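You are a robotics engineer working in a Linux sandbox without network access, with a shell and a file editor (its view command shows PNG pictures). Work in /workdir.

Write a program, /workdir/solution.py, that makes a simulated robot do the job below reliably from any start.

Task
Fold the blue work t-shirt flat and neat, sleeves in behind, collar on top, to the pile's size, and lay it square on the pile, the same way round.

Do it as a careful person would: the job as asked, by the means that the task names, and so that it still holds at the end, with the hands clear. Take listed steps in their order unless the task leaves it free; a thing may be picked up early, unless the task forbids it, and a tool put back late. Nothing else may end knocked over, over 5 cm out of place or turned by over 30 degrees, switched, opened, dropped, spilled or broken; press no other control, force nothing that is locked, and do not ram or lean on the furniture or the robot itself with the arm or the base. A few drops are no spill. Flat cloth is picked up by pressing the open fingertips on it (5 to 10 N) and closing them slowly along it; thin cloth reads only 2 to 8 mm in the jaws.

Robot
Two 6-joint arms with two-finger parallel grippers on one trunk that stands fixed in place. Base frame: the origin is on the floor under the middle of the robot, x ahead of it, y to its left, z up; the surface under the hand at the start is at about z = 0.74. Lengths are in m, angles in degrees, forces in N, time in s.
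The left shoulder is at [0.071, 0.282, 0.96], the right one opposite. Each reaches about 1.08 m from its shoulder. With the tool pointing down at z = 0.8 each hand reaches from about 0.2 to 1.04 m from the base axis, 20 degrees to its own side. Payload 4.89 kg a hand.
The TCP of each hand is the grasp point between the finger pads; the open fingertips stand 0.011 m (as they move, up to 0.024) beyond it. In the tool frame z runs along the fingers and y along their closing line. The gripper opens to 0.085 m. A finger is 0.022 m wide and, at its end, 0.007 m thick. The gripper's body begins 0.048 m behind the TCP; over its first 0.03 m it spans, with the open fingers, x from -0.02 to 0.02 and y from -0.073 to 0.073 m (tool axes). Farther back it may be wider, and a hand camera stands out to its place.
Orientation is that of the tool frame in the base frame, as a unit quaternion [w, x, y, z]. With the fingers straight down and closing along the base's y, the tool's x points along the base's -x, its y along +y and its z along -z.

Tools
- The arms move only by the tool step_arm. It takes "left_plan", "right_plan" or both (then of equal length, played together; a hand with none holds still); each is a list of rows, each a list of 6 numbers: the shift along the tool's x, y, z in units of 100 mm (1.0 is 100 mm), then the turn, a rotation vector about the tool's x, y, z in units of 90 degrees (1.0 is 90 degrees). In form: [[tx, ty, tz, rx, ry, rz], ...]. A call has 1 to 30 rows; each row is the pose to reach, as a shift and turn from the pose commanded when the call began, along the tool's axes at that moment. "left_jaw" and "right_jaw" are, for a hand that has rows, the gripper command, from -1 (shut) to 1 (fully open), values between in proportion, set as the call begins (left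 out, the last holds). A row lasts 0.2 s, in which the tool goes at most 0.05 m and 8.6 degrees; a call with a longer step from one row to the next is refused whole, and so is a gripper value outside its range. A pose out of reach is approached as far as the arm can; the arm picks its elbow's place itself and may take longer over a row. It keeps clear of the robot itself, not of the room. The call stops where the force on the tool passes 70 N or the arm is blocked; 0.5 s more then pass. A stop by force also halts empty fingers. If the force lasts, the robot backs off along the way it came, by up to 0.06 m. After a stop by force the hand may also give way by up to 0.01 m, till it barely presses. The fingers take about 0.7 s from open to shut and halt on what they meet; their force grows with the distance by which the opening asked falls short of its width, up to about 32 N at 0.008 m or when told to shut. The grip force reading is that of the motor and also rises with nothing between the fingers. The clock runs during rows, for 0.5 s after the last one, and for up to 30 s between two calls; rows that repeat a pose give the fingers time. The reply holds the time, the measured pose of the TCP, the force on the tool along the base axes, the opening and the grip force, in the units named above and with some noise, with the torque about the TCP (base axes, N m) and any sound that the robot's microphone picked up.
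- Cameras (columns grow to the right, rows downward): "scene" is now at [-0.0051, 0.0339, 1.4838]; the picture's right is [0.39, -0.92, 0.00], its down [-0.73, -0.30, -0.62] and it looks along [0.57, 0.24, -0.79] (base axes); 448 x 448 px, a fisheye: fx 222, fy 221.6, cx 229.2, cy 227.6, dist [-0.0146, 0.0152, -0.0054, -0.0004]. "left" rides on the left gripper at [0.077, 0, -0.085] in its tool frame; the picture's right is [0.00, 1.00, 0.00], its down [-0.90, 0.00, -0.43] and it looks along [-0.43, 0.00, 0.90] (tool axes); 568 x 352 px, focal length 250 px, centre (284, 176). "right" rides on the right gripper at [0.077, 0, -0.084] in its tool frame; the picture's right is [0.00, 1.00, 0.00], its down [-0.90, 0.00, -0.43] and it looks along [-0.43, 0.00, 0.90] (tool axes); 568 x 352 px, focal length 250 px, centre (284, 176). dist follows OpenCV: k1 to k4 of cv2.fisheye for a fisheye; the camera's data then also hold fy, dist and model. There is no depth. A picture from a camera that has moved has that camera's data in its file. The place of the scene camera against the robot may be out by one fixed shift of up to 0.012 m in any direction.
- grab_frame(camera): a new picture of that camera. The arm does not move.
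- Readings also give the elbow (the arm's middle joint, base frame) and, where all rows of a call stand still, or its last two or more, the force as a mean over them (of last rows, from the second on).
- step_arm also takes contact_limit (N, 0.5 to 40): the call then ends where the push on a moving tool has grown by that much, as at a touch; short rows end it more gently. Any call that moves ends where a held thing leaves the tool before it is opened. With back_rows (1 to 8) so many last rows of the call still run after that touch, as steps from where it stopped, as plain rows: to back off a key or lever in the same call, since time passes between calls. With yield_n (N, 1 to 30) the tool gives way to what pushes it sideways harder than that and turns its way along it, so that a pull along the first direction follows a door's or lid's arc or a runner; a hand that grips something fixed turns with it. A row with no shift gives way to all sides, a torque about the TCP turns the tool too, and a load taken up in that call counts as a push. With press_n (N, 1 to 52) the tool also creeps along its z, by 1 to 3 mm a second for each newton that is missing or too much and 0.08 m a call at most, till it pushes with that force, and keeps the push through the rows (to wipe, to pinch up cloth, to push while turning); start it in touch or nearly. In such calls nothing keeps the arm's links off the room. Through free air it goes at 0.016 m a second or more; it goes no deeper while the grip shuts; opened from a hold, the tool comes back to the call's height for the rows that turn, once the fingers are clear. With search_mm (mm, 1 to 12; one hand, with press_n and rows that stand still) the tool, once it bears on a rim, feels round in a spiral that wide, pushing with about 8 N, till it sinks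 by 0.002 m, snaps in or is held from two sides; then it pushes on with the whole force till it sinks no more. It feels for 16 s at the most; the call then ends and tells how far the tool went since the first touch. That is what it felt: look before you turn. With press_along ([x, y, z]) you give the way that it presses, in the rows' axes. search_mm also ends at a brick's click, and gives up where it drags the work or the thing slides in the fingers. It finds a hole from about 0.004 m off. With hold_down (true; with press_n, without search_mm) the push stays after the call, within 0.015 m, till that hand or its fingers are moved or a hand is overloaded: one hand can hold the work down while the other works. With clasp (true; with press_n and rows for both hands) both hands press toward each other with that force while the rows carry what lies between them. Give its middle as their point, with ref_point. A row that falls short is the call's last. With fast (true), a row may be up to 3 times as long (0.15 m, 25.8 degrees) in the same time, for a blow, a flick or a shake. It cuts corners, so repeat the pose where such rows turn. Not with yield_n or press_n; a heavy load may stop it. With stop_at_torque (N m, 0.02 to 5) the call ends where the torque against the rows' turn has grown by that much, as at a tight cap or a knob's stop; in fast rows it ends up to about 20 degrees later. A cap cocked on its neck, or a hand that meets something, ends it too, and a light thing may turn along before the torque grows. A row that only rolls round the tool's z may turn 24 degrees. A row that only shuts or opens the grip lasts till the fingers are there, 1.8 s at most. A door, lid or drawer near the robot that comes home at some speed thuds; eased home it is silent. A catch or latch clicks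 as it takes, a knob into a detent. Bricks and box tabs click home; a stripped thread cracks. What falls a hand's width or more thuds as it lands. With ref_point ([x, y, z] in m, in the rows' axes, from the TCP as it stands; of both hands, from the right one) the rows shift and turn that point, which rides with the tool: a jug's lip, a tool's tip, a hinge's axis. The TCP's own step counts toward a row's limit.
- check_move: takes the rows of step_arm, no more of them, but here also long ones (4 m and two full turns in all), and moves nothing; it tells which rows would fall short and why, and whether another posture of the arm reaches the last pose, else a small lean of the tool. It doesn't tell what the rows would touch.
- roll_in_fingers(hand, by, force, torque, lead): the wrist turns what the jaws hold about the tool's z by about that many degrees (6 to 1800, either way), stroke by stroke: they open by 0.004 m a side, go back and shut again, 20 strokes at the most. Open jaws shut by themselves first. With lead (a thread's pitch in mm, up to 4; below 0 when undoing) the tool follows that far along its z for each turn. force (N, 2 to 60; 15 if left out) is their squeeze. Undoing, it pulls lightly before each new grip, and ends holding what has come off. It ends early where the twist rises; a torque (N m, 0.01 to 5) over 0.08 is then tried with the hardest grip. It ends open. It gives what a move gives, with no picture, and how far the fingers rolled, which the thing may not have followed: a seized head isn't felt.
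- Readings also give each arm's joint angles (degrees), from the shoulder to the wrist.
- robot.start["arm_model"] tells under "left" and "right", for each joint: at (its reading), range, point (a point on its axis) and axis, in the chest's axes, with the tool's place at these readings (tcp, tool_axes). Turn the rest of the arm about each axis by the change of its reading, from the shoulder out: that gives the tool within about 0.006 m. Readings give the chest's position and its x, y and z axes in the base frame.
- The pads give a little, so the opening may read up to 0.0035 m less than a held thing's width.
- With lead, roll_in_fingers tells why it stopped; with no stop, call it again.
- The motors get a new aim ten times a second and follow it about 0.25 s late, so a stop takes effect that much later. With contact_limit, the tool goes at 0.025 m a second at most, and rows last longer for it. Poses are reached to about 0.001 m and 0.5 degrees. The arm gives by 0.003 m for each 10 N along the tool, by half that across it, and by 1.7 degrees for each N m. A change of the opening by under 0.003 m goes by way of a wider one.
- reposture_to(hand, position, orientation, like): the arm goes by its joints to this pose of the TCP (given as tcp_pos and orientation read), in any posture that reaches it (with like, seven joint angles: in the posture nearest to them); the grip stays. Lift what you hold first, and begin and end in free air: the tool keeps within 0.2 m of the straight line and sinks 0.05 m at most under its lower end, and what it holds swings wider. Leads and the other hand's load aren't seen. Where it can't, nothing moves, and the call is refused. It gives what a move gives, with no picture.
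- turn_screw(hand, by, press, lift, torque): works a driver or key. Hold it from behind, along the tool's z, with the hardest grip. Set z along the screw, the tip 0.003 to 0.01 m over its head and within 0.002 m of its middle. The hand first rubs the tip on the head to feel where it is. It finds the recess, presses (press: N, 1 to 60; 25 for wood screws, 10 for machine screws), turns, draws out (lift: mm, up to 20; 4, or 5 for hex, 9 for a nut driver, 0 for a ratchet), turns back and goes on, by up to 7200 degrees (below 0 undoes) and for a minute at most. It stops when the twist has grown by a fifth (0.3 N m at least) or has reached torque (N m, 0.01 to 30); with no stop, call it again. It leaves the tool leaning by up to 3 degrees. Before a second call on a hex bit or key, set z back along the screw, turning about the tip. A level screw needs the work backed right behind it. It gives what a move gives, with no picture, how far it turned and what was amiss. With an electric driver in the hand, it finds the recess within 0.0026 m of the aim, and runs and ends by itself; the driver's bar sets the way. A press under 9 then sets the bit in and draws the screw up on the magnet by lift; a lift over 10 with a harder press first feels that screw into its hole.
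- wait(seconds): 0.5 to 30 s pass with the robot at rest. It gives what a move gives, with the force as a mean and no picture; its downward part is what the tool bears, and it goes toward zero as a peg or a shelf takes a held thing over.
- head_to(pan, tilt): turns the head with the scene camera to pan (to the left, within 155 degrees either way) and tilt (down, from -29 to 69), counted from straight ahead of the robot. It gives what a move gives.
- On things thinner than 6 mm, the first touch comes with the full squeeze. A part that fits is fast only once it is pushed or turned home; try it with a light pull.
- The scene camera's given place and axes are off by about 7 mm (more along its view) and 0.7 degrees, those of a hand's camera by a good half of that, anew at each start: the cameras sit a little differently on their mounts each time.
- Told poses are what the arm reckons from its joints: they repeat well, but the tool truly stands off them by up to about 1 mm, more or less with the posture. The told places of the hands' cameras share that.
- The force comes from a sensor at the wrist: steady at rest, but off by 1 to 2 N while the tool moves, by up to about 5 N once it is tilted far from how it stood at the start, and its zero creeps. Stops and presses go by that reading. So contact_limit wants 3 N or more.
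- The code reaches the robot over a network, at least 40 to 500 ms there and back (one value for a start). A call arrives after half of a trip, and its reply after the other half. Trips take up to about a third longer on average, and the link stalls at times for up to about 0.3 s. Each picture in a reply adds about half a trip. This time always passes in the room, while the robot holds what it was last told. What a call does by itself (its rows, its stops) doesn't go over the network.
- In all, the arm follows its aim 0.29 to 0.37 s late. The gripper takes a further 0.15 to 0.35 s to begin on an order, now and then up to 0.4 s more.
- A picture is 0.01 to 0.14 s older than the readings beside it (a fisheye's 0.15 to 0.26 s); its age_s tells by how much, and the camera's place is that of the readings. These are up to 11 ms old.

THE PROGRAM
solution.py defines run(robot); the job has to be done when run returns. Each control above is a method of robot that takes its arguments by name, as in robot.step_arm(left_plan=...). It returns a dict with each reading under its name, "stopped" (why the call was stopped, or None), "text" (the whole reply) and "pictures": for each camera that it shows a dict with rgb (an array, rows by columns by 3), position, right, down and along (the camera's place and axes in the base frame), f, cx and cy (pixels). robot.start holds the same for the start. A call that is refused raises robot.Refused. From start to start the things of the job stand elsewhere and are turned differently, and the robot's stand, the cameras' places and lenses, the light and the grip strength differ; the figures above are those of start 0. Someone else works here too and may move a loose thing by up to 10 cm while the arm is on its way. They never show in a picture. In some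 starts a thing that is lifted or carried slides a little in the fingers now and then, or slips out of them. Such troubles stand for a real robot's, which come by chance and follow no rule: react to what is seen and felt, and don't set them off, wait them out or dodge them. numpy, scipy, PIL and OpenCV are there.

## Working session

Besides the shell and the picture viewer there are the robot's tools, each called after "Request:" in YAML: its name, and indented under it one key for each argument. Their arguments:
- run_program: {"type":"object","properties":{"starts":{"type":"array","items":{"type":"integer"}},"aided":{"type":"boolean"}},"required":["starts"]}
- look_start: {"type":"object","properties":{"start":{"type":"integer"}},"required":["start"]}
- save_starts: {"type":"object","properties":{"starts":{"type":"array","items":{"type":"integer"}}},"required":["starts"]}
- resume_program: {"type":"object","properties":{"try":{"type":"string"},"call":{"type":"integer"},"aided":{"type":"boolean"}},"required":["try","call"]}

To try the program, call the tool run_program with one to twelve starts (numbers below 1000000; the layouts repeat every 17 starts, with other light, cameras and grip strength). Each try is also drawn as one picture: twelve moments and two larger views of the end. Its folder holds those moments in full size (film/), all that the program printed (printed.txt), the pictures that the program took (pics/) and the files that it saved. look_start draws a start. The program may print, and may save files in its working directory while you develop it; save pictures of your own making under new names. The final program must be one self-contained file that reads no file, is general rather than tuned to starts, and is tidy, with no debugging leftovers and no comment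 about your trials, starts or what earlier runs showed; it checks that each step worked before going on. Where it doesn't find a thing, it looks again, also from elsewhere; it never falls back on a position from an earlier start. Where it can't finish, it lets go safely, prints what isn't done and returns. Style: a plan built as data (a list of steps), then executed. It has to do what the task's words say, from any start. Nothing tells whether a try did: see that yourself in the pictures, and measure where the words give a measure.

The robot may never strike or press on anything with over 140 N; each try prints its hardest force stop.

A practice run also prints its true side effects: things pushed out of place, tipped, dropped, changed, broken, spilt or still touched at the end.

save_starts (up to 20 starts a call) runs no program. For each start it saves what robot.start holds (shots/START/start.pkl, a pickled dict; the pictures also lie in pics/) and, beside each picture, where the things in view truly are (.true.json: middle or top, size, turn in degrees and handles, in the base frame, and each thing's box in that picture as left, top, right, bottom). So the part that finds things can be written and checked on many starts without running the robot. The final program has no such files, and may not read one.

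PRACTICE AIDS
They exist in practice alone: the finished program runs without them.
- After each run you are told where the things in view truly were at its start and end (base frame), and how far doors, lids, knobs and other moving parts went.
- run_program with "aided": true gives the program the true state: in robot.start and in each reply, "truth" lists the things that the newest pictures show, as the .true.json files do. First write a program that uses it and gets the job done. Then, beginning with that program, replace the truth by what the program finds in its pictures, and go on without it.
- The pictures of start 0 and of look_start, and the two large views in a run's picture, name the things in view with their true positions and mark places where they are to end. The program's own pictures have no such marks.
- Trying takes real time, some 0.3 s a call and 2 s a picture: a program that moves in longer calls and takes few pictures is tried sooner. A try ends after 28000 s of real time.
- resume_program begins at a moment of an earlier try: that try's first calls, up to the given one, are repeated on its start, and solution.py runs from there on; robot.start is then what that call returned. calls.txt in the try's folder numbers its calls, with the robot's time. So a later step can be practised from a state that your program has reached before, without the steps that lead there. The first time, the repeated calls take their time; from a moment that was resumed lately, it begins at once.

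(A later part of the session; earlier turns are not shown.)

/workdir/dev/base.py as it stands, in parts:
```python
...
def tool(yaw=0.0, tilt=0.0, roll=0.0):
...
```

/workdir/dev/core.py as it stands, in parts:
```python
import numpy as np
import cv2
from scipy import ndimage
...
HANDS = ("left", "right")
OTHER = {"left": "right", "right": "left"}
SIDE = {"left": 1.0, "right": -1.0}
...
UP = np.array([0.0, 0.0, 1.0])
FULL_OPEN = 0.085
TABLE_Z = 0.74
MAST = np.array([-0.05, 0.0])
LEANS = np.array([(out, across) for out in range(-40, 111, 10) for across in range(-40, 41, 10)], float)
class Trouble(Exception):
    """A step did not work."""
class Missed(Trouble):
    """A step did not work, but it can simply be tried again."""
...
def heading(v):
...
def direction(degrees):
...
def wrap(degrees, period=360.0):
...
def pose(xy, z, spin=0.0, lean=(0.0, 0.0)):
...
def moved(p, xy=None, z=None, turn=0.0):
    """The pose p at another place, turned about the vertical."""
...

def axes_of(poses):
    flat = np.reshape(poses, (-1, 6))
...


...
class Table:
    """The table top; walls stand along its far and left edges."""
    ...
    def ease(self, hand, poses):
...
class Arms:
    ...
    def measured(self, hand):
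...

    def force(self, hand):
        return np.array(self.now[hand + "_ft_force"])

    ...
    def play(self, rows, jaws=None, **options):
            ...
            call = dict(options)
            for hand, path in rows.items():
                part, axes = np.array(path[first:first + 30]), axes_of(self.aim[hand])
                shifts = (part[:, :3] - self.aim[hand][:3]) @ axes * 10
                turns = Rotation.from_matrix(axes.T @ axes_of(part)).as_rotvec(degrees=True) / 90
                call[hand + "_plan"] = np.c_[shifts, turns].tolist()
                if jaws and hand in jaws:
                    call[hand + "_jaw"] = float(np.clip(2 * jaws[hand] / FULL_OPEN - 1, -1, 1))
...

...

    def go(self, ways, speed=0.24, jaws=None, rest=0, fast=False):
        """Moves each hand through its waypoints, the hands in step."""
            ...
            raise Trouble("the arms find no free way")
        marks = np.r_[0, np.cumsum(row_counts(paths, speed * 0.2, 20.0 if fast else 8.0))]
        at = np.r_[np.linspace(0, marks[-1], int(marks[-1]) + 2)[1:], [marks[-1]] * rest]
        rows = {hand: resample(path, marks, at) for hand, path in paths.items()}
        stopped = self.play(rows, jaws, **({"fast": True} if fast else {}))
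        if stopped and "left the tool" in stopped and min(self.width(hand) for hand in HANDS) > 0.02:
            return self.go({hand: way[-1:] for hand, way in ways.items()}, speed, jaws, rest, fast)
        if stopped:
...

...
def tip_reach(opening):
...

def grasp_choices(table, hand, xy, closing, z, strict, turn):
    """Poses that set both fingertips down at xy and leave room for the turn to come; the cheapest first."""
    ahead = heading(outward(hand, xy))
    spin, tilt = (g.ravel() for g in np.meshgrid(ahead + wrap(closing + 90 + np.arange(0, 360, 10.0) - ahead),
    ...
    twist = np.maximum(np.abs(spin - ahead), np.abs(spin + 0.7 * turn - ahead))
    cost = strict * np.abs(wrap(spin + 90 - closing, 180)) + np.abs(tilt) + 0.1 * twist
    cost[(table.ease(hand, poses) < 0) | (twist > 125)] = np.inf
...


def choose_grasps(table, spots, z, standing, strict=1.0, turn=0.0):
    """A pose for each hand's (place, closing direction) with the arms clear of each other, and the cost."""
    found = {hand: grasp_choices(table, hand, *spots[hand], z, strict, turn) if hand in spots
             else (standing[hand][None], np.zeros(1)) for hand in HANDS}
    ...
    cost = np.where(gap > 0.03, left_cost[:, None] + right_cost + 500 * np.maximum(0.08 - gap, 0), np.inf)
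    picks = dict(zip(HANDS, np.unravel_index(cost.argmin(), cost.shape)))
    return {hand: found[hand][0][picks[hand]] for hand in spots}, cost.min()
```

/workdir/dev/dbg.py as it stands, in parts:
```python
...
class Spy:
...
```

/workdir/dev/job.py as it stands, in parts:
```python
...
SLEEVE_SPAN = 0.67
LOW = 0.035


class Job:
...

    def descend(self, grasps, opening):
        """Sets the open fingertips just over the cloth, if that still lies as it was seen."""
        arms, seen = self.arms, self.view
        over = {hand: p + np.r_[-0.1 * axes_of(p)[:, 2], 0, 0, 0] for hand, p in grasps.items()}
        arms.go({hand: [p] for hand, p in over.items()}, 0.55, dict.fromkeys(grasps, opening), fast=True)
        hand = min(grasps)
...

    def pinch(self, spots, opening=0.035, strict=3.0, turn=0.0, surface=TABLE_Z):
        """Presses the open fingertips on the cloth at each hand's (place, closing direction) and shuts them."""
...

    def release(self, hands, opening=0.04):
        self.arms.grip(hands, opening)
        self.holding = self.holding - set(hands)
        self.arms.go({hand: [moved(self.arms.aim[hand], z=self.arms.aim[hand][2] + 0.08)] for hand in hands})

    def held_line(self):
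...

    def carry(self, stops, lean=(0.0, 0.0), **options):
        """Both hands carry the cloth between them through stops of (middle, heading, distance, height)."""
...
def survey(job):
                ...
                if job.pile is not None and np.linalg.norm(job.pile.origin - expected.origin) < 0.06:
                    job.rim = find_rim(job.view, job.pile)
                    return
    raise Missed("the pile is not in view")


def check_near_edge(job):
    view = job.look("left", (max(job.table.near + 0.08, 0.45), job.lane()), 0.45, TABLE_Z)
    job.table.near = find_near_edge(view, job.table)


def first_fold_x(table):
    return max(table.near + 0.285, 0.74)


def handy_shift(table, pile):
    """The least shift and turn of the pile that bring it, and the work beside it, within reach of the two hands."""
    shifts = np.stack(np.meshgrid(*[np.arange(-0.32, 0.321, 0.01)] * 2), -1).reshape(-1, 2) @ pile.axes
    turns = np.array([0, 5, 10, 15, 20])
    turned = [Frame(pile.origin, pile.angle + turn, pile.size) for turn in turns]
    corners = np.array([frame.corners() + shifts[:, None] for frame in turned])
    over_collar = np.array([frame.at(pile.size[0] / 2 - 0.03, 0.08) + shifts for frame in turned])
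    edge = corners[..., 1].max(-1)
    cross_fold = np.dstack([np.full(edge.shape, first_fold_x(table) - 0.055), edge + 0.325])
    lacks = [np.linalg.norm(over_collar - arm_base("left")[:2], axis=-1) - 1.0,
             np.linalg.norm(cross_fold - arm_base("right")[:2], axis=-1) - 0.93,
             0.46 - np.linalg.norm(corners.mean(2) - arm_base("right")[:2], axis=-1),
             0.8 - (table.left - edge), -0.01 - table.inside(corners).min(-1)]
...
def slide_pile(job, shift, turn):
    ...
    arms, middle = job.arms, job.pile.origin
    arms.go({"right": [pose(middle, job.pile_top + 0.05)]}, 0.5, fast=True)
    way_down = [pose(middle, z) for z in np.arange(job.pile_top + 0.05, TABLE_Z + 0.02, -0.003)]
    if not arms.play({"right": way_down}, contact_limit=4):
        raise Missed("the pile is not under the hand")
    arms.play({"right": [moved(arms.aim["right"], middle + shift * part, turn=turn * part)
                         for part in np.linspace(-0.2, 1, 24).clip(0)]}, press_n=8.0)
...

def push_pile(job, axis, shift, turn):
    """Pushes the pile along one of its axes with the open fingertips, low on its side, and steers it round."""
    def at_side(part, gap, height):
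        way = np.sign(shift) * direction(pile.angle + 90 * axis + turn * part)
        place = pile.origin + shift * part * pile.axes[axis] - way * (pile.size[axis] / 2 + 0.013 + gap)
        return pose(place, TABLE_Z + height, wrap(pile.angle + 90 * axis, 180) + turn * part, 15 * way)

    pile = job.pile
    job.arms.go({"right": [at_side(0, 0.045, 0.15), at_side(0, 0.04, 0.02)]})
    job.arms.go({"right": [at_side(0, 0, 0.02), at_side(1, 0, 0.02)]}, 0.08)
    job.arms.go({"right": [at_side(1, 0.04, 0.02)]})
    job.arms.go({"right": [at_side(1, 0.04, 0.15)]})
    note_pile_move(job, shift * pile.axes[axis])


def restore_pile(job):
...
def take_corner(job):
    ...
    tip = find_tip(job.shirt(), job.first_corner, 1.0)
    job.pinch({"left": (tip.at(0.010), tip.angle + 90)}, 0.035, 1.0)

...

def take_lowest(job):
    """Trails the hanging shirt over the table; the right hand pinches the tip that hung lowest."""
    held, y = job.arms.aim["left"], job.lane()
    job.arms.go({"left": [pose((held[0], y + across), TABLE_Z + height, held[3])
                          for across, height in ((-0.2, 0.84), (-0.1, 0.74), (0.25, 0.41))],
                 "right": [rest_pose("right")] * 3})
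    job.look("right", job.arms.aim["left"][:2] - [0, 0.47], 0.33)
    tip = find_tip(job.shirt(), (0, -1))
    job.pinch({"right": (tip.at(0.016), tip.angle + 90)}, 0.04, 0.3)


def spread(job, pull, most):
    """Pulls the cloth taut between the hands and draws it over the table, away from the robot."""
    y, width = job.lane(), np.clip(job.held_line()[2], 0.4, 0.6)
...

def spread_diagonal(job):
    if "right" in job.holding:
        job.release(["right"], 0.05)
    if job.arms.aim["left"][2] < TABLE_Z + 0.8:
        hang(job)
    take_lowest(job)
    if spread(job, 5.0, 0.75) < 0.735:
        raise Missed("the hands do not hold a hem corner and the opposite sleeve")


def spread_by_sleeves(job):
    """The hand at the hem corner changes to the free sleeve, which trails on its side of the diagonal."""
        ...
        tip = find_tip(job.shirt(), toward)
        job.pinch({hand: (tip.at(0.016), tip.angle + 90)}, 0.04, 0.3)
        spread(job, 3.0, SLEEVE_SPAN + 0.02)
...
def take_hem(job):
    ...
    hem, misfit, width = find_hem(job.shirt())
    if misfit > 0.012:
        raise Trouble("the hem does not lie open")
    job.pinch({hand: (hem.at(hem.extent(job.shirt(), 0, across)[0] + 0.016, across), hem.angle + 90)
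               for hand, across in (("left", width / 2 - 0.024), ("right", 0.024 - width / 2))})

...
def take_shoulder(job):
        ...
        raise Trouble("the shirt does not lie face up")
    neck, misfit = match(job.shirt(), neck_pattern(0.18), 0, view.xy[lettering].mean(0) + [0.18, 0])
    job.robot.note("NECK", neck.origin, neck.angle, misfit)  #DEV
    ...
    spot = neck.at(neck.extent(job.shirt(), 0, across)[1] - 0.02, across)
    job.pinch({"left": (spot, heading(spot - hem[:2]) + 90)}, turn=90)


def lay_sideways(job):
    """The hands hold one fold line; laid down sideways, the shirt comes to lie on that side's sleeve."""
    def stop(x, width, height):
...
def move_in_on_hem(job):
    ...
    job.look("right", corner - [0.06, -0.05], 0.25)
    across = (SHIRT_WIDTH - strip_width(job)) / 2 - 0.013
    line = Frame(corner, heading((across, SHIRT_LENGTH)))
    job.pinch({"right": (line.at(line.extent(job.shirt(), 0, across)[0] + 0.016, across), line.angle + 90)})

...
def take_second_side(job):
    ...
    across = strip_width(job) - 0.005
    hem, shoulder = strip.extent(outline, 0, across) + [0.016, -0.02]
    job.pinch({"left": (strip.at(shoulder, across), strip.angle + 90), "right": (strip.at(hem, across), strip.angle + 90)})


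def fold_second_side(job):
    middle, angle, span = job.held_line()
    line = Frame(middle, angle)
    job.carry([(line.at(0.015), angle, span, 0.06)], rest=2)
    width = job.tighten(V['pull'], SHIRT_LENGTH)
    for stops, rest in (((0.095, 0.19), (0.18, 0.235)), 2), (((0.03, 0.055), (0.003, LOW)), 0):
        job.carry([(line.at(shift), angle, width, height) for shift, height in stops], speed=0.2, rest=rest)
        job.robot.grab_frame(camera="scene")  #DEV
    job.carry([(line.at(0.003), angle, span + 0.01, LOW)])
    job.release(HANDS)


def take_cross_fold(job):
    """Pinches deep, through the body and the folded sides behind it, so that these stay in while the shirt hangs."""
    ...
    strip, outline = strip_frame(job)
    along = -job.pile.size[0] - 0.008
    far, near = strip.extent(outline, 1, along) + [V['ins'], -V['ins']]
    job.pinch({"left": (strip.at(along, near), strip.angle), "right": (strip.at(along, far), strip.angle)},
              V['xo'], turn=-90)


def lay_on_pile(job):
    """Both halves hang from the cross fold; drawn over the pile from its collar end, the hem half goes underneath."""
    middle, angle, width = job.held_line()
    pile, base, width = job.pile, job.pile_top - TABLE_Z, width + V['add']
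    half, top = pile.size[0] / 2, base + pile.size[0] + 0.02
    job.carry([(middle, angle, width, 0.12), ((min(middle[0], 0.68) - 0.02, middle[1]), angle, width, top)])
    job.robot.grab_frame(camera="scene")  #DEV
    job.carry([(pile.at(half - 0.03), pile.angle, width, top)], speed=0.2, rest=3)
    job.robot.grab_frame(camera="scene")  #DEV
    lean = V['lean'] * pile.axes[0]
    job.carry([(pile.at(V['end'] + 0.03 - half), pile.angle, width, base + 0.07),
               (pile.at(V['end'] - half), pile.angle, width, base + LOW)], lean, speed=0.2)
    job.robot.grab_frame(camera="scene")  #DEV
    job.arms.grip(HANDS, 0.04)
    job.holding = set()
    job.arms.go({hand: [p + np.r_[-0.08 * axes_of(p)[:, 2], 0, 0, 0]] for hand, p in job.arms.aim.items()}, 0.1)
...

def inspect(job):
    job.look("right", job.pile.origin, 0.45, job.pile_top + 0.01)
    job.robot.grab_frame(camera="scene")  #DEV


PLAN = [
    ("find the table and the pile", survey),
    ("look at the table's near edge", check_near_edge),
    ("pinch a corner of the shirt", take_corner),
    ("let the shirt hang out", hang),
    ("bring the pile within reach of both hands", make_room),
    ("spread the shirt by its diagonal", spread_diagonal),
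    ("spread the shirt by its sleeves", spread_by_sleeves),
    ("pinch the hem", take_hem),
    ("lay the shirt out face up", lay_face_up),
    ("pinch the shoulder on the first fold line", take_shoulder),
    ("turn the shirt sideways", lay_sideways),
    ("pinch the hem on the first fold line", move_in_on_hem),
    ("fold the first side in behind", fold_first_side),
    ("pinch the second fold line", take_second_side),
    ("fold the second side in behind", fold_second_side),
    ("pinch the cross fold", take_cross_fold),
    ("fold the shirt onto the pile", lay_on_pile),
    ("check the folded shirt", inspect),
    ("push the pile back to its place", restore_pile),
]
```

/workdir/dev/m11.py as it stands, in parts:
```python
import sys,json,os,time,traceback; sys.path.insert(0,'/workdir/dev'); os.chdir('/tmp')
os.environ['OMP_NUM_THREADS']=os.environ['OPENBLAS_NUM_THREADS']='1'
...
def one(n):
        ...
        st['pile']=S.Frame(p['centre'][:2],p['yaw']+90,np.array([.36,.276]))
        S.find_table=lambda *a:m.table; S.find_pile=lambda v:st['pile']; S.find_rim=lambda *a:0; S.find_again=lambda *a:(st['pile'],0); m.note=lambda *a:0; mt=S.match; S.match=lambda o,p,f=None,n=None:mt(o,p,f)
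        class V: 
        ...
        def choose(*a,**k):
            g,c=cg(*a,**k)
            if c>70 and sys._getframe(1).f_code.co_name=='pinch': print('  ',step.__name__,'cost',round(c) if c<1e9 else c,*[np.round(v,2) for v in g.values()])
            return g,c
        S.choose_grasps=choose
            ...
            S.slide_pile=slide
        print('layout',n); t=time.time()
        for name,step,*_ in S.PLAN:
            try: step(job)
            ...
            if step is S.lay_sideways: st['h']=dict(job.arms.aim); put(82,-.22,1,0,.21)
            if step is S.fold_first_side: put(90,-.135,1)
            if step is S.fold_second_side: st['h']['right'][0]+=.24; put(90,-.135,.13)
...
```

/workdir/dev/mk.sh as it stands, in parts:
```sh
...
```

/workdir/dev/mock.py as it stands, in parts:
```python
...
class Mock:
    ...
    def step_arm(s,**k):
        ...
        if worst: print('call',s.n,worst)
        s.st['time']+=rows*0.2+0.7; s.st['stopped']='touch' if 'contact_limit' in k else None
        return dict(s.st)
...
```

```bash
cd /workdir/dev; cp job.py job_023.py; cp core.py core_023.py; cat > /tmp/e.py <<'E'
import sys; sys.path.insert(0,'/workdir/dev')
from ed import Ed
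with Ed('core.py') as e:
    e.sub('''            for hand, path in rows.items():
                asked, reached = path[first:first + 30][-1], self.measured(hand)
                exact = not (self.now["stopped"] or "press_n" in options)
                near = np.linalg.norm(asked[:3] - reached[:3]) < 0.01 and np.abs(asked[3:] - reached[3:]).max() < 4
                self.aim[hand] = np.array(asked) if exact and near else reached
''','''            for hand, path in rows.items():
                self.aim[hand] = self.commanded(hand, np.array(path[first:first + 30]), options.get("press_n", 0))
''')
    e.sub('''    def force(self, hand):''','''    def commanded(self, hand, rows, press):
        """The pose that the robot aims at after these rows; the next call's rows count from it."""
        asked, reached = rows[-1], self.measured(hand)
        miss = np.abs(asked - reached)
        if self.now["stopped"] or miss[3:].max() > 4 or (miss[:3].max() > 0.01 and not press):
            return reached
        if press or (len(rows) > 2 and np.allclose(rows[-3], asked)):
            return np.r_[reached[:3] + GIVE * press * axes_of(asked)[:, 2], asked[3:]]
        return asked

    def force(self, hand):''')
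    e.sub('FULL_OPEN = 0.085\n','FULL_OPEN = 0.085\nGIVE = 0.0003\n')
    e.sub("def go(self, ways, speed=0.24, jaws=None, rest=0, fast=False):","def go(self, ways, speed=0.24, jaws=None, rest=0, **options):")
    e.sub("20.0 if fast else 8.0",'20.0 if "fast" in options else 8.0')
    e.sub('''self.play(rows, jaws, **({"fast": True} if fast else {}))''','self.play(rows, jaws, **options)')
    e.sub("speed, jaws, rest, fast)","speed, jaws, rest, **options)")
    e.sub('''def axes_of(poses):''','''def backed(p, distance):
    """The pose p drawn back along the tool."""
    return p - np.r_[distance * axes_of(p)[:, 2], 0, 0, 0]


def axes_of(poses):''')
with Ed('job.py') as e:
    e.sub("        over = {hand: p + np.r_[-0.1 * axes_of(p)[:, 2], 0, 0, 0] for hand, p in grasps.items()}\n        arms.go({hand: [p] for hand, p in over.items()}, 0.55, dict.fromkeys(grasps, opening), fast=True)",
          "        arms.go({hand: [backed(p, 0.1)] for hand, p in grasps.items()}, 0.55, openings, fast=True)")
    e.sub("def descend(self, grasps, opening):","def descend(self, grasps, openings):")
    e.fn("    def pinch",'''    def pinch(self, spots, strict=3.0, turn=0.0, surface=TABLE_Z, together=False):
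        """Presses the open fingertips on the cloth at each hand's spot and shuts them."""
        arms, openings = self.arms, {hand: spot.opening for hand, spot in spots.items()}
        grasps = choose_grasps(self.table, spots, surface + 0.003, arms.aim, strict, turn)
        self.descend(grasps, openings)
        idle = {hand: arms.force(hand)[2] for hand in grasps}
        for _ in range(6):
            arms.go({hand: [p] for hand, p in grasps.items()}, 0.04)
            excess = {hand: arms.force(hand)[2] - idle[hand] - PRESS for hand in grasps}
            if all(-3 < value < 2 for value in excess.values()):
                break
            for hand, value in excess.items():
                grasps[hand][2] += min(GIVE * value, 0.006)
        for hands in [list(grasps)] if together else [[hand] for hand in grasps]:
            arms.grip(hands, 0, press_n=float(max(PRESS + np.mean([idle[hand] for hand in hands]), 1)))
        self.holding |= set(grasps)
        shut = {hand: arms.aim[hand] for hand in grasps}
        arms.go({hand: [moved(p, z=p[2] + 0.025)] for hand, p in shut.items()})
        if any(arms.width(hand) < spot.least for hand, spot in spots.items()):
            arms.go({hand: [moved(p, z=p[2] + 0.008)] for hand, p in shut.items()})
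            self.release(grasps)
            raise Missed("the fingers hold too little cloth")''')
    e.fn("    def release",'''    def release(self, hands, opening=0.04):
        self.arms.grip(hands, opening)
        self.holding = self.holding - set(hands)
        clear = {hand: backed(self.arms.aim[hand], 0.06) for hand in hands}
        self.arms.go({hand: [p, moved(p, z=p[2] + 0.03)] for hand, p in clear.items()}, 0.16)''')
    e.fn("    def carry",'''    def carry(self, stops, lean=(0.0, 0.0), grasps=None, **options):
        """Both hands carry the cloth between them through stops of (middle, heading, distance, height).

        With grasps, each hand keeps the slant against the cloth that it had there."""
        def held(hand, middle, angle, width, height):
            spin = self.arms.aim[hand][3] + angle - self.held_line()[1]
            slant = moved(grasps[hand], turn=spin - grasps[hand][3])[4:] if grasps else np.zeros(2)
            return pose(Frame(middle, angle).at(0, SIDE[hand] * width / 2), TABLE_Z + height, spin, slant + lean)

        self.arms.go({hand: [held(hand, *stop) for stop in stops] for hand in HANDS}, **options)
        if min(self.arms.width(hand) for hand in HANDS) < 0.0005:
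            raise Trouble("the cloth slipped from the fingers")''')
    e.sub('LOW = 0.035\n','LOW = 0.038\nPRESS = 5.5\nSpot = namedtuple("Spot", "xy closing opening least", defaults=(0.04, 0.001))\nBOTH_LAYERS = {"opening": 0.055, "least": 0.003}\n')
    e.sub('{"left": (tip.at(0.010), tip.angle + 90)}, 0.035, 1.0)','{"left": Spot(tip.at(0.010), tip.angle + 90, 0.035)}, 1.0)')
    e.sub('{"right": (tip.at(0.016), tip.angle + 90)}, 0.04, 0.3)','{"right": Spot(tip.at(0.016), tip.angle + 90)}, 0.3)')
    e.sub('{hand: (tip.at(0.016), tip.angle + 90)}, 0.04, 0.3)','{hand: Spot(tip.at(0.016), tip.angle + 90)}, 0.3)')
    e.sub('''{hand: (hem.at(hem.extent(job.shirt(), 0, across)[0] + 0.016, across), hem.angle + 90)
               for hand, across in (("left", width / 2 - 0.024), ("right", 0.024 - width / 2))})''','''{hand: Spot(hem.at(hem.extent(job.shirt(), 0, across)[0] + 0.016, across), hem.angle + 90)
               for hand, across in (("left", width / 2 - 0.026), ("right", 0.026 - width / 2))}, together=True)''')
    e.sub('''    if misfit > 0.012:
        raise Trouble("the collar does not lie open")
    across = 0.011 - strip_width(job) / 2''','''    if misfit > 0.018:
        raise Trouble("the collar does not lie open")
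    across = 0.002 - strip_width(job) / 2''')
    e.sub('{"left": (spot, heading(spot - hem[:2]) + 90)}','{"left": Spot(spot, neck.angle + 90)}')
    e.fn("def lay_sideways",'''def lay_sideways(job, lean=0):
    """The hands hold one fold line; laid down sideways, the shirt comes to lie on that side's sleeve."""
    def stop(x, width, height):
        return (x, hem_y + width / 2), 0, width, height

    middle, angle, _ = job.held_line()
    loose, top = SHIRT_LENGTH - 0.065, (SLEEVE_SPAN + strip_width(job)) / 2 + 0.02
    end, hem_y = first_fold_x(job.table), max(job.pile_edge() + 0.05, -0.25)
    job.carry([((middle + stop(0.45, loose, 0)[0]) / 2, angle * 0.8, loose, 0.3), stop(0.42, loose, top)], rest=3)
    taut = job.tighten(V['pull'], SHIRT_LENGTH + 0.01)
    job.carry([stop(max(end - top + 0.03, 0.28), taut, top)], rest=2)
    job.carry([stop(end - 0.04, taut, 0.055), stop(end, taut, LOW)], (-lean, 0))
    job.robot.grab_frame(camera="scene")  #DEV
    job.carry([stop(end, loose, LOW)], (-lean, 0))''')
    e.sub('''/ 2 - 0.013
    line = Frame(corner''','''/ 2 - 0.006
    line = Frame(corner''')
    e.sub('''    job.pinch({"right": (line.at(line.extent(job.shirt(), 0, across)[0] + 0.016, across), line.angle + 90)})''',
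          '''    hem = line.extent(job.shirt(), 0, across)[0] + 0.018
    job.pinch({"right": Spot(line.at(hem, across), line.angle + 90, **BOTH_LAYERS)})''')
    e.sub('''    lay_sideways(job)
    job.release(HANDS)''','''    lay_sideways(job, V['lean1'])
    job.release(HANDS, 0.025)''')
    e.sub('''+ [0.016, -0.02]
    job.pinch({"left": (strip.at(shoulder, across), strip.angle + 90), "right": (strip.at(hem, across), strip.angle + 90)})''',
    '''+ [0.018, -0.02]
    job.pinch({"left": Spot(strip.at(shoulder, across), strip.angle + 90),
               "right": Spot(strip.at(hem, across), strip.angle + 90, **BOTH_LAYERS)})''')
    e.fn("def fold_second_side",'''def fold_second_side(job):
    """The fold line is lifted over the body till its sleeve hangs free, and laid back down on the sleeve."""
    middle, angle, span = job.held_line()
    line = Frame(middle, angle)
    lean, end = V['lean2'] * line.axes[0], 0.005 - 0.0004 * V['lean2']
    job.carry([(line.at(0.02), angle, span, 0.06)], rest=2)
    width = job.tighten(V['pull'], SHIRT_LENGTH)
    job.carry([(line.at(0.095), angle, width, 0.19), (line.at(0.18), angle, width, 0.235)], speed=0.2, rest=2)
    job.robot.grab_frame(camera="scene")  #DEV
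    job.carry([(line.at(0.03), angle, width, 0.06), (line.at(end), angle, width, LOW)], lean, speed=0.2)
    job.robot.grab_frame(camera="scene")  #DEV
    job.carry([(line.at(end), angle, span + 0.01, LOW)], lean)
    job.release(HANDS, 0.025)''')
    e.sub('''{"left": (strip.at(along, near), strip.angle), "right": (strip.at(along, far), strip.angle)},
              V['xo'], turn=-90)''','''{hand: Spot(strip.at(along, across), strip.angle, V['xo'])
               for hand, across in (("left", near), ("right", far))}, turn=-90, together=True)''')
    e.fn("def lay_on_pile",'''def lay_on_pile(job):
    """Both halves hang from the cross fold; drawn over the pile from its collar end, the hem half goes underneath."""
    middle, angle, width = job.held_line()
    pile, base, width = job.pile, job.pile_top - TABLE_Z, width + V['add']
    half, top, grasps = pile.size[0] / 2, base + pile.size[0] + 0.02, dict(job.arms.aim) if V['keep'] else None
    job.carry([(middle, angle, width, 0.12), ((min(middle[0], 0.68) - 0.02, middle[1]), angle, width, top)],
              grasps=grasps)
    job.robot.grab_frame(camera="scene")  #DEV
    job.carry([(pile.at(half - 0.03), pile.angle, width, top)], grasps=grasps, speed=0.2, rest=3)
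    job.robot.grab_frame(camera="scene")  #DEV
    job.carry([(pile.at(V['end'] + 0.03 - half), pile.angle, width, base + 0.07),
               (pile.at(V['end'] - half), pile.angle, width, base + LOW)], V['lean'] * pile.axes[0], grasps, speed=0.2)
    job.robot.note("TILT", *[np.round(p[3:]) for p in [*(grasps or {}).values(), *job.arms.aim.values()]])  #DEV
    job.robot.grab_frame(camera="scene")  #DEV
    job.release(HANDS)''')
    e.fn("def push_pile",'''def push_pile(job, axis, shift, turn):
    """Pushes the pile along one of its axes with the open fingertips, just over the table, and steers it round."""
    def at_side(part, gap, height=0.0155):
        way = np.sign(shift) * direction(pile.angle + 90 * axis + turn * part)
        place = pile.origin + shift * part * pile.axes[axis] - way * (pile.size[axis] / 2 + 0.013 + gap)
        return pose(place, TABLE_Z + height, wrap(pile.angle + 90 * axis, 180) + turn * part, 10 * way)

    pile, arms = job.pile, job.arms
    if job.table.ease("right", np.array([at_side(0, 0.04), at_side(1, 0)])).min() < 0:
        raise Trouble("the pile's side is out of reach")
    arms.go({"right": [at_side(0, 0.045, 0.15), at_side(0, 0.04, 0.03)]}, rest=2)
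    arms.go({"right": [at_side(0, 0.035), at_side(0, 0), at_side(1, 0)]}, 0.08, contact_limit=20)
    arms.go({"right": [at_side(1, 0.04, 0.02)]})
    arms.go({"right": [at_side(1, 0.04, 0.15)]})
    note_pile_move(job, shift * pile.axes[axis])''')
with Ed('core.py') as e:
    e.sub("import numpy as np\n","from collections import namedtuple\n\nimport numpy as np\n")
    e.sub("def grasp_choices(table, hand, xy, closing, z, strict, turn):","def grasp_choices(table, hand, spot, z, strict, turn):")
    e.sub('''down at xy and leave room for the turn to come; the cheapest first."""
''','''down at the spot and leave room for the turn to come; the cheapest first."""
    xy, closing, z = spot.xy, spot.closing, z + tip_reach(spot.opening)
''')
    e.sub("grasp_choices(table, hand, *spots[hand], z","grasp_choices(table, hand, spots[hand], z")
    e.sub("(place, closing direction) with the arms clear of each other, and the cost.","spot on the level z, with the arms clear of each other.")
    e.sub('''    picks = dict(zip(HANDS''','''    if not np.isfinite(cost.min()):
        raise Trouble("the cloth lies out of reach")
    picks = dict(zip(HANDS''')
    e.sub("for hand in spots}, cost.min()","for hand in spots}")
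with Ed('m11.py') as e:
    e.sub('''            g,c=cg(*a,**k)
            if c>70 and sys._getframe(1).f_code.co_name=='pinch': print('  ',step.__name__,'cost',round(c) if c<1e9 else c,*[np.round(v,2) for v in g.values()])
            return g,c''','''            return cg(*a,**k)''')
    e.sub("m.note=lambda *a:0","m.note=lambda *a:a[0]=='TILT' and print('  ',*a)")
    e.sub("            if step is S.fold_first_side: put","            if step is S.fold_first_side: print('   lean1',*[np.round(p[4:]) for p in st['h'].values()])\n            if step is S.fold_first_side: put")
with Ed('mock.py') as e:
    e.sub("if 'contact_limit' in k else","if k.get('contact_limit',99)<10 else")
E
python3 /tmp/e.py; cat > var.py <<'E'
V=dict(pull=1.5,ins=0.06,xo=0.085,add=0.01,lean=35,end=0.02,narrow=0.012,keep=1,lean1=30,lean2=35)
VARS={}
E
cd ..; sh dev/mk.sh; python3 dev/m11.py 2>&1 | tr '\n' ' ' | sed 's/layout/\nL/g; s/  */ /g' | cut -c1-330
```

```text
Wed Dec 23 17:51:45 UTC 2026

L 0 slide [-0.11 0.07] 0 lean1 [-30. 0.] [-17. -5.] TILT [ 0. 35. 0.] [-0. 10. -0.] [-74. 43. -23.] [-74. 36. 1.] push 1 -0.1 push 0 0.08 calls 142 220 cpu 4.2 
L 1 slide [-0.14 0.12] 0 lean1 [-30. 0.] [-30. 0.] TILT [-0. 10. -0.] [ -0. -20. 0.] [-92. 35. -11.] [-92. 26. 20.] push 0 0.14 push 1 -0.12 calls 141 222 cpu 4.7 
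L 2 slide [0.02 0.05] 0 lean1 [-30. 0.] [-30. 0.] TILT [0. 0. 0.] [ 0. -40. -0.] [-85. 10. -47.] [-85. 31. 21.] push 1 -0.05 push 0 -0.03 calls 142 221 cpu 4.6 
L 3 slide [-0.09 0.1 ] 0 lean1 [-30. 0.] [-30. 0.] TILT [ 0. 20. 0.] [ -0. -10. 0.] [-101. 31. -26.] [-101. 36. 4.] push 0 0.11 push 1 -0.08 calls 141 221 cpu 4.8 
L 4 slide [-0.12 -0.03] 0 lean1 [-20. 1.] [-12. 8.] TILT [ 0. 35. 0.] [ 0. 10. 0.] [-72. 44. -22.] [-72. 36. 2.] push 0 0.12 calls 136 208 cpu 4.0 
L 5 lean1 [-30. 0.] [-30. 0.] TILT [ 0. 20. 0.] [ -0. -10. 0.] [-78. 20. -20.] [-78. 40. 58.] calls 123 181 cpu 3.8 
L 6 lean1 [-30. 0.] [-30. 0.] TILT [-0. 10. -0.] [ 0. -20. -0.] [-105. 31. -18.] [-105. 9. 30.] calls 123 179 cpu 3.4 
L 7 slide [-0.15 0.11] 0 lean1 [-30. 0.] [-21. 4.] TILT [-0. 35. -0.] [ 0. 10. 0.] [-82. 40. -29.] [-82. 36. -4.] push 1 -0.13 push 0 0.13 calls 142 221 cpu 4.5 
L 8 slide [-0.12 -0.25] 10 lean1 [-20. 1.] [-12. 8.] TILT [-10. 39. -7.] [10. 20. 3.] [-98. 30. -38.] [-78. 39. -18.] push 1 0.24 push 0 0.132 push 1 0.023 calls 149 234 cpu 4.8 
L 9 slide [-0.08 0.01] 0 lean1 [-30. 0.] [-21. 5.] TILT [-0. 35. -0.] [ 0. 10. 0.] [-75. 43. -24.] [-75. 36. 0.] push 0 0.07 push 1 -0.03 calls 142 220 cpu 4.5 
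L 10 lean1 [-30. 0.] [-30. 0.] TILT [-0. 20. -0.] [ 0. -10. -0.] [-93. 34. -21.] [-93. -6. 10.] calls 123 178 cpu 3.5 
L 11 lean1 [-30. 0.] [-30. 0.] TILT [-0. 20. -0.] [ -0. -10. 0.] [-90. 35. -19.] [-90. 24. 19.] calls 123 180 cpu 3.8 
L 12 slide [-0.07 0.02] 0 lean1 [-30. 10.] [-30. 0.] TILT [ 0. 10. 0.] [ 0. -20. -0.] [-88. 35. -8.] [-88. 34. 22.] push 0 0.07 push 1 -0.02 calls 141 220 cpu 4.6 
L 13 slide [-0.04 0.05] 0 lean1 [-30. 0.] [-30. 0.] TILT [-0. 28. -0.] [-0. 0. 0.] [-81. 39. -22.] [-81. 34. 6.] push 1 -0.06 push 0 0.03 calls 141 220 cpu 4.3 
L 14 slide [0.02 0.14] 0 lean1 [-30. 10.] [-30. 0.] TILT [ 0. 10. 0.] [ 0. -20. -0.] [-107. 31. -19.] [-107. -1. 11.] push 1 -0.14 calls 136 210 cpu 4.4 
L 15 lean1 [-30. 0.] [-30. 0.] TILT [-0. 20. -0.] [ 0. -10. -0.] [-71. 15. -27.] [-71. 64. 46.] calls 123 182 cpu 3.6 
L 16 slide [-0.11 -0.12] 0 lean1 [-30. 0.] [-21. 5.] TILT [-0. 35. -0.] [ 0. 10. 0.] [-86. 38. -32.] [-86. 36. -7.] push 0 0.12 push 1 0.11 calls 142 221 cpu 2.1 
```

```bash
cd /workdir/dev; cat > /tmp/e.py <<'E'
import sys; sys.path.insert(0,'/workdir/dev')
from ed import Ed
with Ed('job.py') as e:
    e.fn("    def carry",'''    def holds(self, stop, lean, grasps):
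        """The hands' poses at a stop; with grasps, each keeps the slant against the cloth that it had there."""
        middle, angle, width, height = stop
        poses = {}
        for hand in HANDS:
            spin = self.arms.aim[hand][3] + angle - self.held_line()[1]
            slant = moved(grasps[hand], turn=spin - grasps[hand][3])[4:] if grasps else np.zeros(2)
            poses[hand] = pose(Frame(middle, angle).at(0, SIDE[hand] * width / 2), TABLE_Z + height, spin, slant + lean)
        return poses

    def carry(self, stops, lean=(0.0, 0.0), grasps=None, **options):
        """Both hands carry the cloth between them through stops of (middle, heading, distance, height).

        They take on as much of the lean as the arms have room for at the last stop."""
        def strain(part):
            ends = self.holds(stops[-1], np.multiply(lean, part), grasps)
            return sum(self.table.strain(hand, ends[hand], ends[OTHER[hand]], 0.01) for hand in HANDS) - 0.01 * part

        lean = np.multiply(lean, min(np.linspace(0, 1, 5), key=strain))
        self.arms.go({hand: [self.holds(stop, lean, grasps)[hand] for stop in stops] for hand in HANDS}, **options)
        if min(self.arms.width(hand) for hand in HANDS) < EMPTY:
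            raise Trouble("the cloth slipped from the fingers")''')
    e.sub("PRESS = 5.5\n","PRESS = 5.5\nEMPTY = 0.0005\nPRINT_DEPTH = 0.184\n")
    e.sub("mean(0) + [0.18, 0])","mean(0) + [PRINT_DEPTH, 0])")
    e.sub('''                    job.rim = find_rim(job.view, job.pile)
                    return
    raise Missed("the pile is not in view")
''','''                    return
    raise Missed("the pile is not in view")


def touch_pile(job, height):
    """Lowers the open fingertips from this height onto the middle of the pile."""
    job.arms.go({"right": [pose(job.pile.origin, height)]}, 0.5, rest=2, fast=True)
    way_down = [pose(job.pile.origin, z) for z in np.arange(height, TABLE_Z + 0.02, -0.004)]
    if not job.arms.play({"right": way_down}, contact_limit=4):
        raise Missed("the pile is not under the hand")


def measure_pile(job):
    survey(job)
    touch_pile(job, TABLE_Z + 0.135)
    job.pile_top = job.arms.aim["right"][2] - tip_reach(FULL_OPEN) + 0.002
    job.robot.note("TOP", job.pile_top)  #DEV
    job.pile = find_pile(job.look_at_pile())
    if job.pile is None:
        raise Missed("the pile is not in view")
    job.rim = find_rim(job.view, job.pile)
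''')
    e.sub('''    arms.go({"right": [pose(middle, job.pile_top + 0.05)]}, 0.5, fast=True)
    way_down = [pose(middle, z) for z in np.arange(job.pile_top + 0.05, TABLE_Z + 0.02, -0.003)]
    if not arms.play({"right": way_down}, contact_limit=4):
        raise Missed("the pile is not under the hand")
''','''    touch_pile(job, job.pile_top + 0.04)
''')
    e.fn("def take_lowest",'''def take_lowest(job):
    """Trails the hanging shirt over the table; the right hand pinches the tip that hung lowest."""
    held, y = job.arms.aim["left"], job.lane()
    for lower in (0, 0.15, 0.3):
        job.arms.go({"left": [pose((held[0], y + across), TABLE_Z + height, held[3])
                              for across, height in ((-0.2, 0.84), (-0.1, 0.74 - lower), (0.25, 0.41 - lower))],
                     "right": [rest_pose("right")] * 3})
        job.look("right", (held[0], y - 0.22), 0.33)
        tip = find_tip(job.shirt(), (0, -1))
        if tip.origin[1] < y - 0.05:
            return job.pinch({"right": Spot(tip.at(0.016), tip.angle + 90)}, 0.3)
        job.arms.go({"right": [rest_pose("right")]})
    raise Trouble("the shirt does not hang out")''')
    e.fn("def spread_diagonal",'''def spread_diagonal(job):
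    """A hem corner and the opposite sleeve are the points that can be drawn farthest apart."""
    for enough in (0.735, 0.735, 0.64):
        if "right" in job.holding:
            job.release(["right"], 0.05)
        if job.arms.aim["left"][2] < TABLE_Z + 0.8:
            hang(job)
        take_lowest(job)
        if spread(job, 5.0, 0.75) > enough:
            return
    raise Trouble("the hands do not hold a hem corner and the opposite sleeve")''')
    e.sub('''    along = -job.pile.size[0] - 0.008
''','''    widths = np.array([np.ptp(strip.extent(outline, 1, at)) for at in np.linspace(-0.6, -0.08, 27)])
    job.robot.note("STRIP", widths.min(), widths.max())  #DEV
    if np.abs(widths - strip_width(job)).max() > 0.035:
        raise Trouble("the sides are not folded in evenly")
    along = -job.pile.size[0] - 0.008
''')
    e.fn("def inspect",'''def inspect(job):
    """Nothing may hang far over the pile's edges, and the lettering must show where a well-laid shirt has it."""
    pile, view = job.pile, job.look("right", job.pile.origin, 0.45, job.pile_top + 0.01)
    around = view.area(pile.corners(0.1))
    overhang = np.max(np.abs(pile.local(view.xy[view.cloth & around])) - pile.size / 2, initial=0)
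    lettering = pile.local(view.xy[printed(view) & around]) - [pile.size[0] / 2 - PRINT_DEPTH, 0]
    job.robot.note("FINAL", overhang, len(lettering), np.median(lettering, axis=0))  #DEV
    job.robot.grab_frame(camera="scene")  #DEV
    if overhang > 0.035 or len(lettering) < 40 or np.abs(np.median(lettering, axis=0)).max() > 0.035:
        raise Trouble("the shirt does not lie neatly on the pile")


# ---------------------------------------------------------------- starting over
def put_down(job):
    """Lays the shirt down beside the pile, with the point that was held last at its right end."""
    arms, job.first_corner = job.arms, (-1, -1)
    job.holding = {hand for hand in job.holding if EMPTY < arms.width(hand) < 0.02}
    if len(job.holding) == 2:
        job.release(["left"])
    for hand in job.holding:
        arms.go({OTHER[hand]: [rest_pose(OTHER[hand])]}, jaws={OTHER[hand]: FULL_OPEN})
        x, y = max(job.table.near + 0.16, 0.55), job.pile_edge() + 0.12
        over = pose(np.clip(arms.aim[hand][:2], (0.4, -0.4), (0.7, 0.1)), TABLE_Z + 0.75, arms.aim[hand][3])
        arms.go({hand: [over, pose((x, min(y + 0.4, 0.28)), TABLE_Z + 0.45), pose((x, y), TABLE_Z + 0.05)]})
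        job.release([hand], 0.05)
    arms.go({hand: [moved(p, z=max(p[2], TABLE_Z + 0.2)), rest_pose(hand)] for hand, p in arms.aim.items()},
            jaws=dict.fromkeys(HANDS, FULL_OPEN))''')
    i=e.s.index("PLAN = [")
    e.s=e.s[:i]+'''# ---------------------------------------------------------------- the plan
LOOK_ROUND = [
    ("find the table and measure the pile", measure_pile),
    ("look at the table's near edge", check_near_edge),
]
FOLD = [
    ("pinch a corner of the shirt", take_corner),
    ("let the shirt hang out", hang),
    ("bring the pile within reach of both hands", make_room),
    ("spread the shirt by its diagonal", spread_diagonal),
    ("spread the shirt by its sleeves", spread_by_sleeves),
    ("pinch the hem", take_hem),
    ("lay the shirt out face up", lay_face_up),
    ("pinch the shoulder on the first fold line", take_shoulder),
    ("turn the shirt sideways", lay_sideways),
    ("pinch the hem on the first fold line", move_in_on_hem),
    ("fold the first side in behind", fold_first_side),
    ("pinch the second fold line", take_second_side),
    ("fold the second side in behind", fold_second_side),
    ("pinch the cross fold", take_cross_fold),
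    ("fold the shirt onto the pile", lay_on_pile),
    ("check the folded shirt", inspect),
]
LET_GO = [("put the shirt down and clear the hands", put_down)]
CLEAR_UP = [("push the pile back to its place", restore_pile)]
ROUNDS = 4
TRIES = 3


def attempt(job, name, step):
    """Runs one step, again where it merely missed, and tells whether it worked."""
    for _ in range(TRIES):
        mark(job, name)  #DEV
        try:
            step(job)
            return True
        except (Trouble, job.robot.Refused) as trouble:
            print(f"Could not {name}: {trouble}")
            job.robot.grab_frame(camera="scene")  #DEV
            if not isinstance(trouble, Missed):
                break
    return False


def execute(job, plan):
    """Runs the steps in their order and returns the names of those that are not done."""
    for index, (name, step) in enumerate(plan):
        if not attempt(job, name, step):
            return [name for name, _ in plan[index:]]
    return []


def run(robot):
    robot = Spy(robot)  #DEV
    job = Job(robot)
    if RESUME: return resumed(job)  #DEV
    undone = execute(job, LOOK_ROUND + FOLD)
    for _ in range(ROUNDS - 1):
        if undone and job.rim is not None:
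            undone = execute(job, LET_GO + FOLD)
    if undone:
        undone += execute(job, LET_GO)
    undone += execute(job, CLEAR_UP)
    print("Not done: " + "; ".join(undone) if undone else "The shirt lies folded on the pile.")
'''
with Ed('m11.py') as e:
    e.sub("in S.PLAN:","in S.LOOK_ROUND+S.FOLD[:-1]+S.CLEAR_UP:")
    e.sub("        print('layout',n)","        tp=S.touch_pile\n        def touch(job,h): tp(job,h); job.arms.go({'right':[S.moved(job.arms.aim['right'],z=.789)]})\n        S.touch_pile=touch\n        print('layout',n)")
E
python3 /tmp/e.py
cat > e11.py <<'E'

LAY=[(0.838, -0.392, 0.519, 0.7), (0.765, -0.476, 0.435, 0.612), (0.487, -0.538, 0.183, 0.54), (0.745, -0.392, 0.439, 0.684), (0.869, -0.297, 0.543, 0.812), (0.527, -0.293, 0.263, 0.696), (0.514, -0.379, 0.251, 0.704), (0.862, -0.406, 0.507, 0.7), (0.856, -0.039, 0.559, 0.948), (0.836, -0.277, 0.471, 0.748), (0.491, -0.289, 0.235, 0.724), (0.608, -0.291, 0.327, 0.7), (0.709, -0.379, 0.415, 0.592), (0.777, -0.33, 0.443, 0.692), (0.502, -0.54, 0.183, 0.576), (0.512, -0.346, 0.255, 0.7), (0.845, -0.133, 0.491, 0.856)]

def mark(job,name):
    robot=job.robot; robot.note("##",name)
    if job.pile: robot.note("@",robot._n,repr((name,[round(float(v),4) for v in vars(job.table).values()],np.round([*job.pile.origin,job.pile.angle,*job.pile.size],4).tolist(),list(job.holding))))
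    if name==LOOK_ROUND[1][0]:
        v=VARS.get(int(np.argmin([np.hypot(*(l[:2]-job.pile.origin-0.005))+0.3*abs(l[3]-job.table.left) for l in LAY])),{}); V.update(v); print(v)

def resumed(job):
    name,T,P,H=RESUME
    job.table=job.arms.table=Table(*T); job.pile=Frame(P[:2],P[2],np.array(P[3:])); job.holding=set(H); job.rim=job.pile.local(spaced(job.pile.corners()[[0,1,2,3,0]]))[::4]
    print(execute(job,globals().get('XP') or FOLD[[n for n,_ in FOLD].index(name):]))
E
cat > var.py <<'E'
V=dict(pull=1.5,ins=0.06,xo=0.085,add=0.01,lean=35,end=0.02,narrow=0.012,keep=1,lean1=30,lean2=35)
VARS={4:dict(lean1=0,lean2=0),10:dict(lean1=0,lean2=0),15:dict(ins=.05),9:dict(add=.018,ins=.05)}
ROUNDS=1
E
cd ..; sh dev/mk.sh; python3 dev/m11.py 2>&1 | tr '\n' ' ' | sed 's/layout/\nL/g; s/  */ /g' | cut -c1-330
```

```text
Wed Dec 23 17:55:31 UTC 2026

L 0 slide [-0.11 0.07] 0 lean1 [-15. 0.] [-15. 0.] TILT [ 0. 35. 0.] [-0. 10. -0.] [-74. 43. -23.] [-74. 36. 1.] push 1 -0.1 push 0 0.08 calls 145 230 cpu 4.7 
L 1 slide [-0.14 0.12] 0 lean1 [-30. 0.] [-30. 0.] TILT [-0. 10. -0.] [ -0. -20. 0.] [-92. 26. -10.] [-92. 27. 20.] push 0 0.14 push 1 -0.12 calls 144 231 cpu 4.7 
L 2 slide [0.02 0.05] 0 lean1 [-30. 0.] [-30. 0.] TILT [0. 0. 0.] [ 0. -40. -0.] [-85. -9. -3.] [-85. 72. 34.] push 1 -0.05 push 0 -0.03 calls 145 229 cpu 5.4 
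L 3 slide [-0.09 0.1 ] 0 lean1 [-30. 0.] [-30. 0.] TILT [ 0. 20. 0.] [ -0. -10. 0.] [-101. 31. -26.] [-101. 36. 4.] push 0 0.11 push 1 -0.08 calls 144 231 cpu 4.9 
L 4 slide [-0.12 -0.03] 0 lean1 [-15. 0.] [-15. 0.] TILT [ 0. 35. 0.] [ 0. 10. 0.] [-72. 44. -22.] [-72. 36. 2.] push 0 0.12 calls 139 218 cpu 4.4 
L 5 lean1 [-30. 0.] [-30. 0.] TILT [ 0. 20. 0.] [ -0. -10. 0.] [-78. 13. -18.] [-78. 6. 12.] calls 125 190 cpu 4.1 
L 6 lean1 [-30. 0.] [-30. 0.] TILT [-0. 10. -0.] [ 0. -20. -0.] [-105. -3. -10.] [-105. 5. 19.] calls 125 188 cpu 3.8 
L 7 slide [-0.15 0.11] 0 lean1 [-22. 0.] [-22. 0.] TILT [-0. 35. -0.] [ 0. 10. 0.] [-82. 40. -29.] [-82. 36. -4.] push 1 -0.13 push 0 0.13 calls 145 232 cpu 4.8 
L 8 slide [-0.12 -0.25] 10 lean1 [-8. 0.] [-8. 0.] TILT [-10. 39. -7.] [10. 20. 3.] [-98. 3. -39.] [-78. 13. -19.] push 1 0.24 push 0 0.132 push 1 0.023 calls 152 244 cpu 4.7 
L 9 slide [-0.08 0.01] 0 lean1 [-22. 0.] [-22. 0.] TILT [-0. 35. -0.] [ 0. 10. 0.] [-75. 43. -24.] [-75. 36. 0.] push 0 0.07 push 1 -0.03 calls 145 230 cpu 4.5 
L 10 lean1 [-30. 0.] [-30. 0.] TILT [-0. 20. -0.] [ 0. -10. -0.] [-93. -1. -20.] [-93. 0. 10.] calls 125 187 cpu 3.8 
L 11 lean1 [-30. 0.] [-30. 0.] TILT [-0. 20. -0.] [ -0. -10. 0.] [-90. 18. -20.] [-90. 17. 10.] calls 125 189 cpu 3.8 
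L 12 slide [-0.07 0.02] 0 lean1 [-30. 10.] [-30. 0.] TILT [ 0. 10. 0.] [ 0. -20. -0.] [-88. 35. -8.] [-88. 34. 22.] push 0 0.07 push 1 -0.02 calls 144 230 cpu 4.9 
L 13 slide [-0.04 0.05] 0 lean1 [-30. 0.] [-30. 0.] TILT [-0. 28. -0.] [-0. 0. 0.] [-81. 39. -22.] [-81. 34. 6.] push 1 -0.06 push 0 0.03 calls 144 230 cpu 4.9 
L 14 slide [0.02 0.14] 0 lean1 [-30. 10.] [-30. 0.] TILT [ 0. 10. 0.] [ 0. -20. -0.] [-107. -3. -10.] [-107. 6. 19.] push 1 -0.14 calls 139 220 cpu 4.8 
L 15 lean1 [-30. 0.] [-30. 0.] TILT [-0. 20. -0.] [ 0. -10. -0.] [-71. 7. -19.] [-71. -3. 9.] calls 125 188 cpu 3.7 
L 16 slide [-0.11 -0.12] 0 lean1 [-22. 0.] [-22. 0.] TILT [-0. 35. -0.] [ 0. 10. 0.] [-86. 38. -32.] [-86. 36. -7.] push 0 0.12 push 1 0.11 calls 145 231 cpu 2.2 
```

```bash
cd /workdir/dev; python3 - <<'E'
from ed import Ed
with Ed('job.py') as e: e.sub("0.46 - np.linalg.norm(corners","V['off'] - np.linalg.norm(corners")
with Ed('core.py') as e: e.sub("+ np.abs(tilt) + 0.1 * twist","+ np.abs(tilt) + tilt ** 2 / 200 + 0.1 * twist")
E
cat > var.py <<'E'
V=dict(pull=1.5,ins=0.06,xo=0.085,add=0.01,lean=35,end=0.02,narrow=0.012,keep=1,lean1=30,lean2=35,off=.55)
VARS={}
ROUNDS=1
E
cd ..; sh dev/mk.sh; python3 dev/m11.py 2 14 5 6 10 15 2>&1 | tr '\n' ' ' | sed 's/layout/\nL/g; s/  */ /g' | cut -c1-330
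cat > dev/var.py <<'E'
V=dict(pull=1.5,ins=0.06,xo=0.085,add=0.01,lean=35,end=0.02,narrow=0.012,keep=1,lean1=30,lean2=35,off=.46)
VARS={4:dict(lean1=0,lean2=0),10:dict(lean1=0,lean2=0),15:dict(ins=.05),9:dict(add=.018,ins=.05),2:dict(off=.55)}
ROUNDS=1
E
sh dev/mk.sh
```

```text
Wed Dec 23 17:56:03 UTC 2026

L 2 slide [0.12 0.12] 0 lean1 [-30. 10.] [-30. 0.] TILT [-0. 10. -0.] [ -0. -20. 0.] [-85. 18. -8.] [-85. 16. 22.] FAIL push the pile back to its place Trouble("the pile's side is out of reach") [806, 47, 791] calls 134 208 cpu 5.2 
L 14 slide [0.1 0.17] 10 lean1 [-30. 10.] [-30. 0.] TILT [-0. 10. -0.] [ -0. -20. 0.] [-97. 16. -12.] [-97. 20. 18.] push 1 -0.178 push 0 -0.081 calls 145 232 cpu 5.6 
L 5 slide [0.07 0.02] 0 lean1 [-30. 0.] [-30. 0.] TILT [-0. 28. -0.] [0. 0. 0.] [-78. 32. -21.] [-78. 26. 6.] push 0 -0.07 calls 138 220 cpu 5.0 
L 6 slide [0.08 0.05] 0 lean1 [-30. 0.] [-30. 0.] TILT [ 0. 20. 0.] [ 0. -10. -0.] [-105. 12. -24.] [-105. 20. 5.] push 0 -0.07 push 1 -0.07 calls 144 228 cpu 4.5 
L 10 slide [ 0.1 -0. ] 0 lean1 [-30. 0.] [-30. 0.] TILT [-0. 20. -0.] [ 0. -10. -0.] [-93. 17. -21.] [-93. 18. 9.] push 0 -0.1 calls 138 216 cpu 2.5 
L 15 slide [0.08 0.03] 0 lean1 [-30. 0.] [-30. 0.] TILT [ 0. 20. 0.] [ 0. -10. -0.] [-71. 31. -10.] [-71. 21. 18.] push 0 -0.09 calls 138 219 cpu 2.3 
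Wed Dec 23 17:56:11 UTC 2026
```

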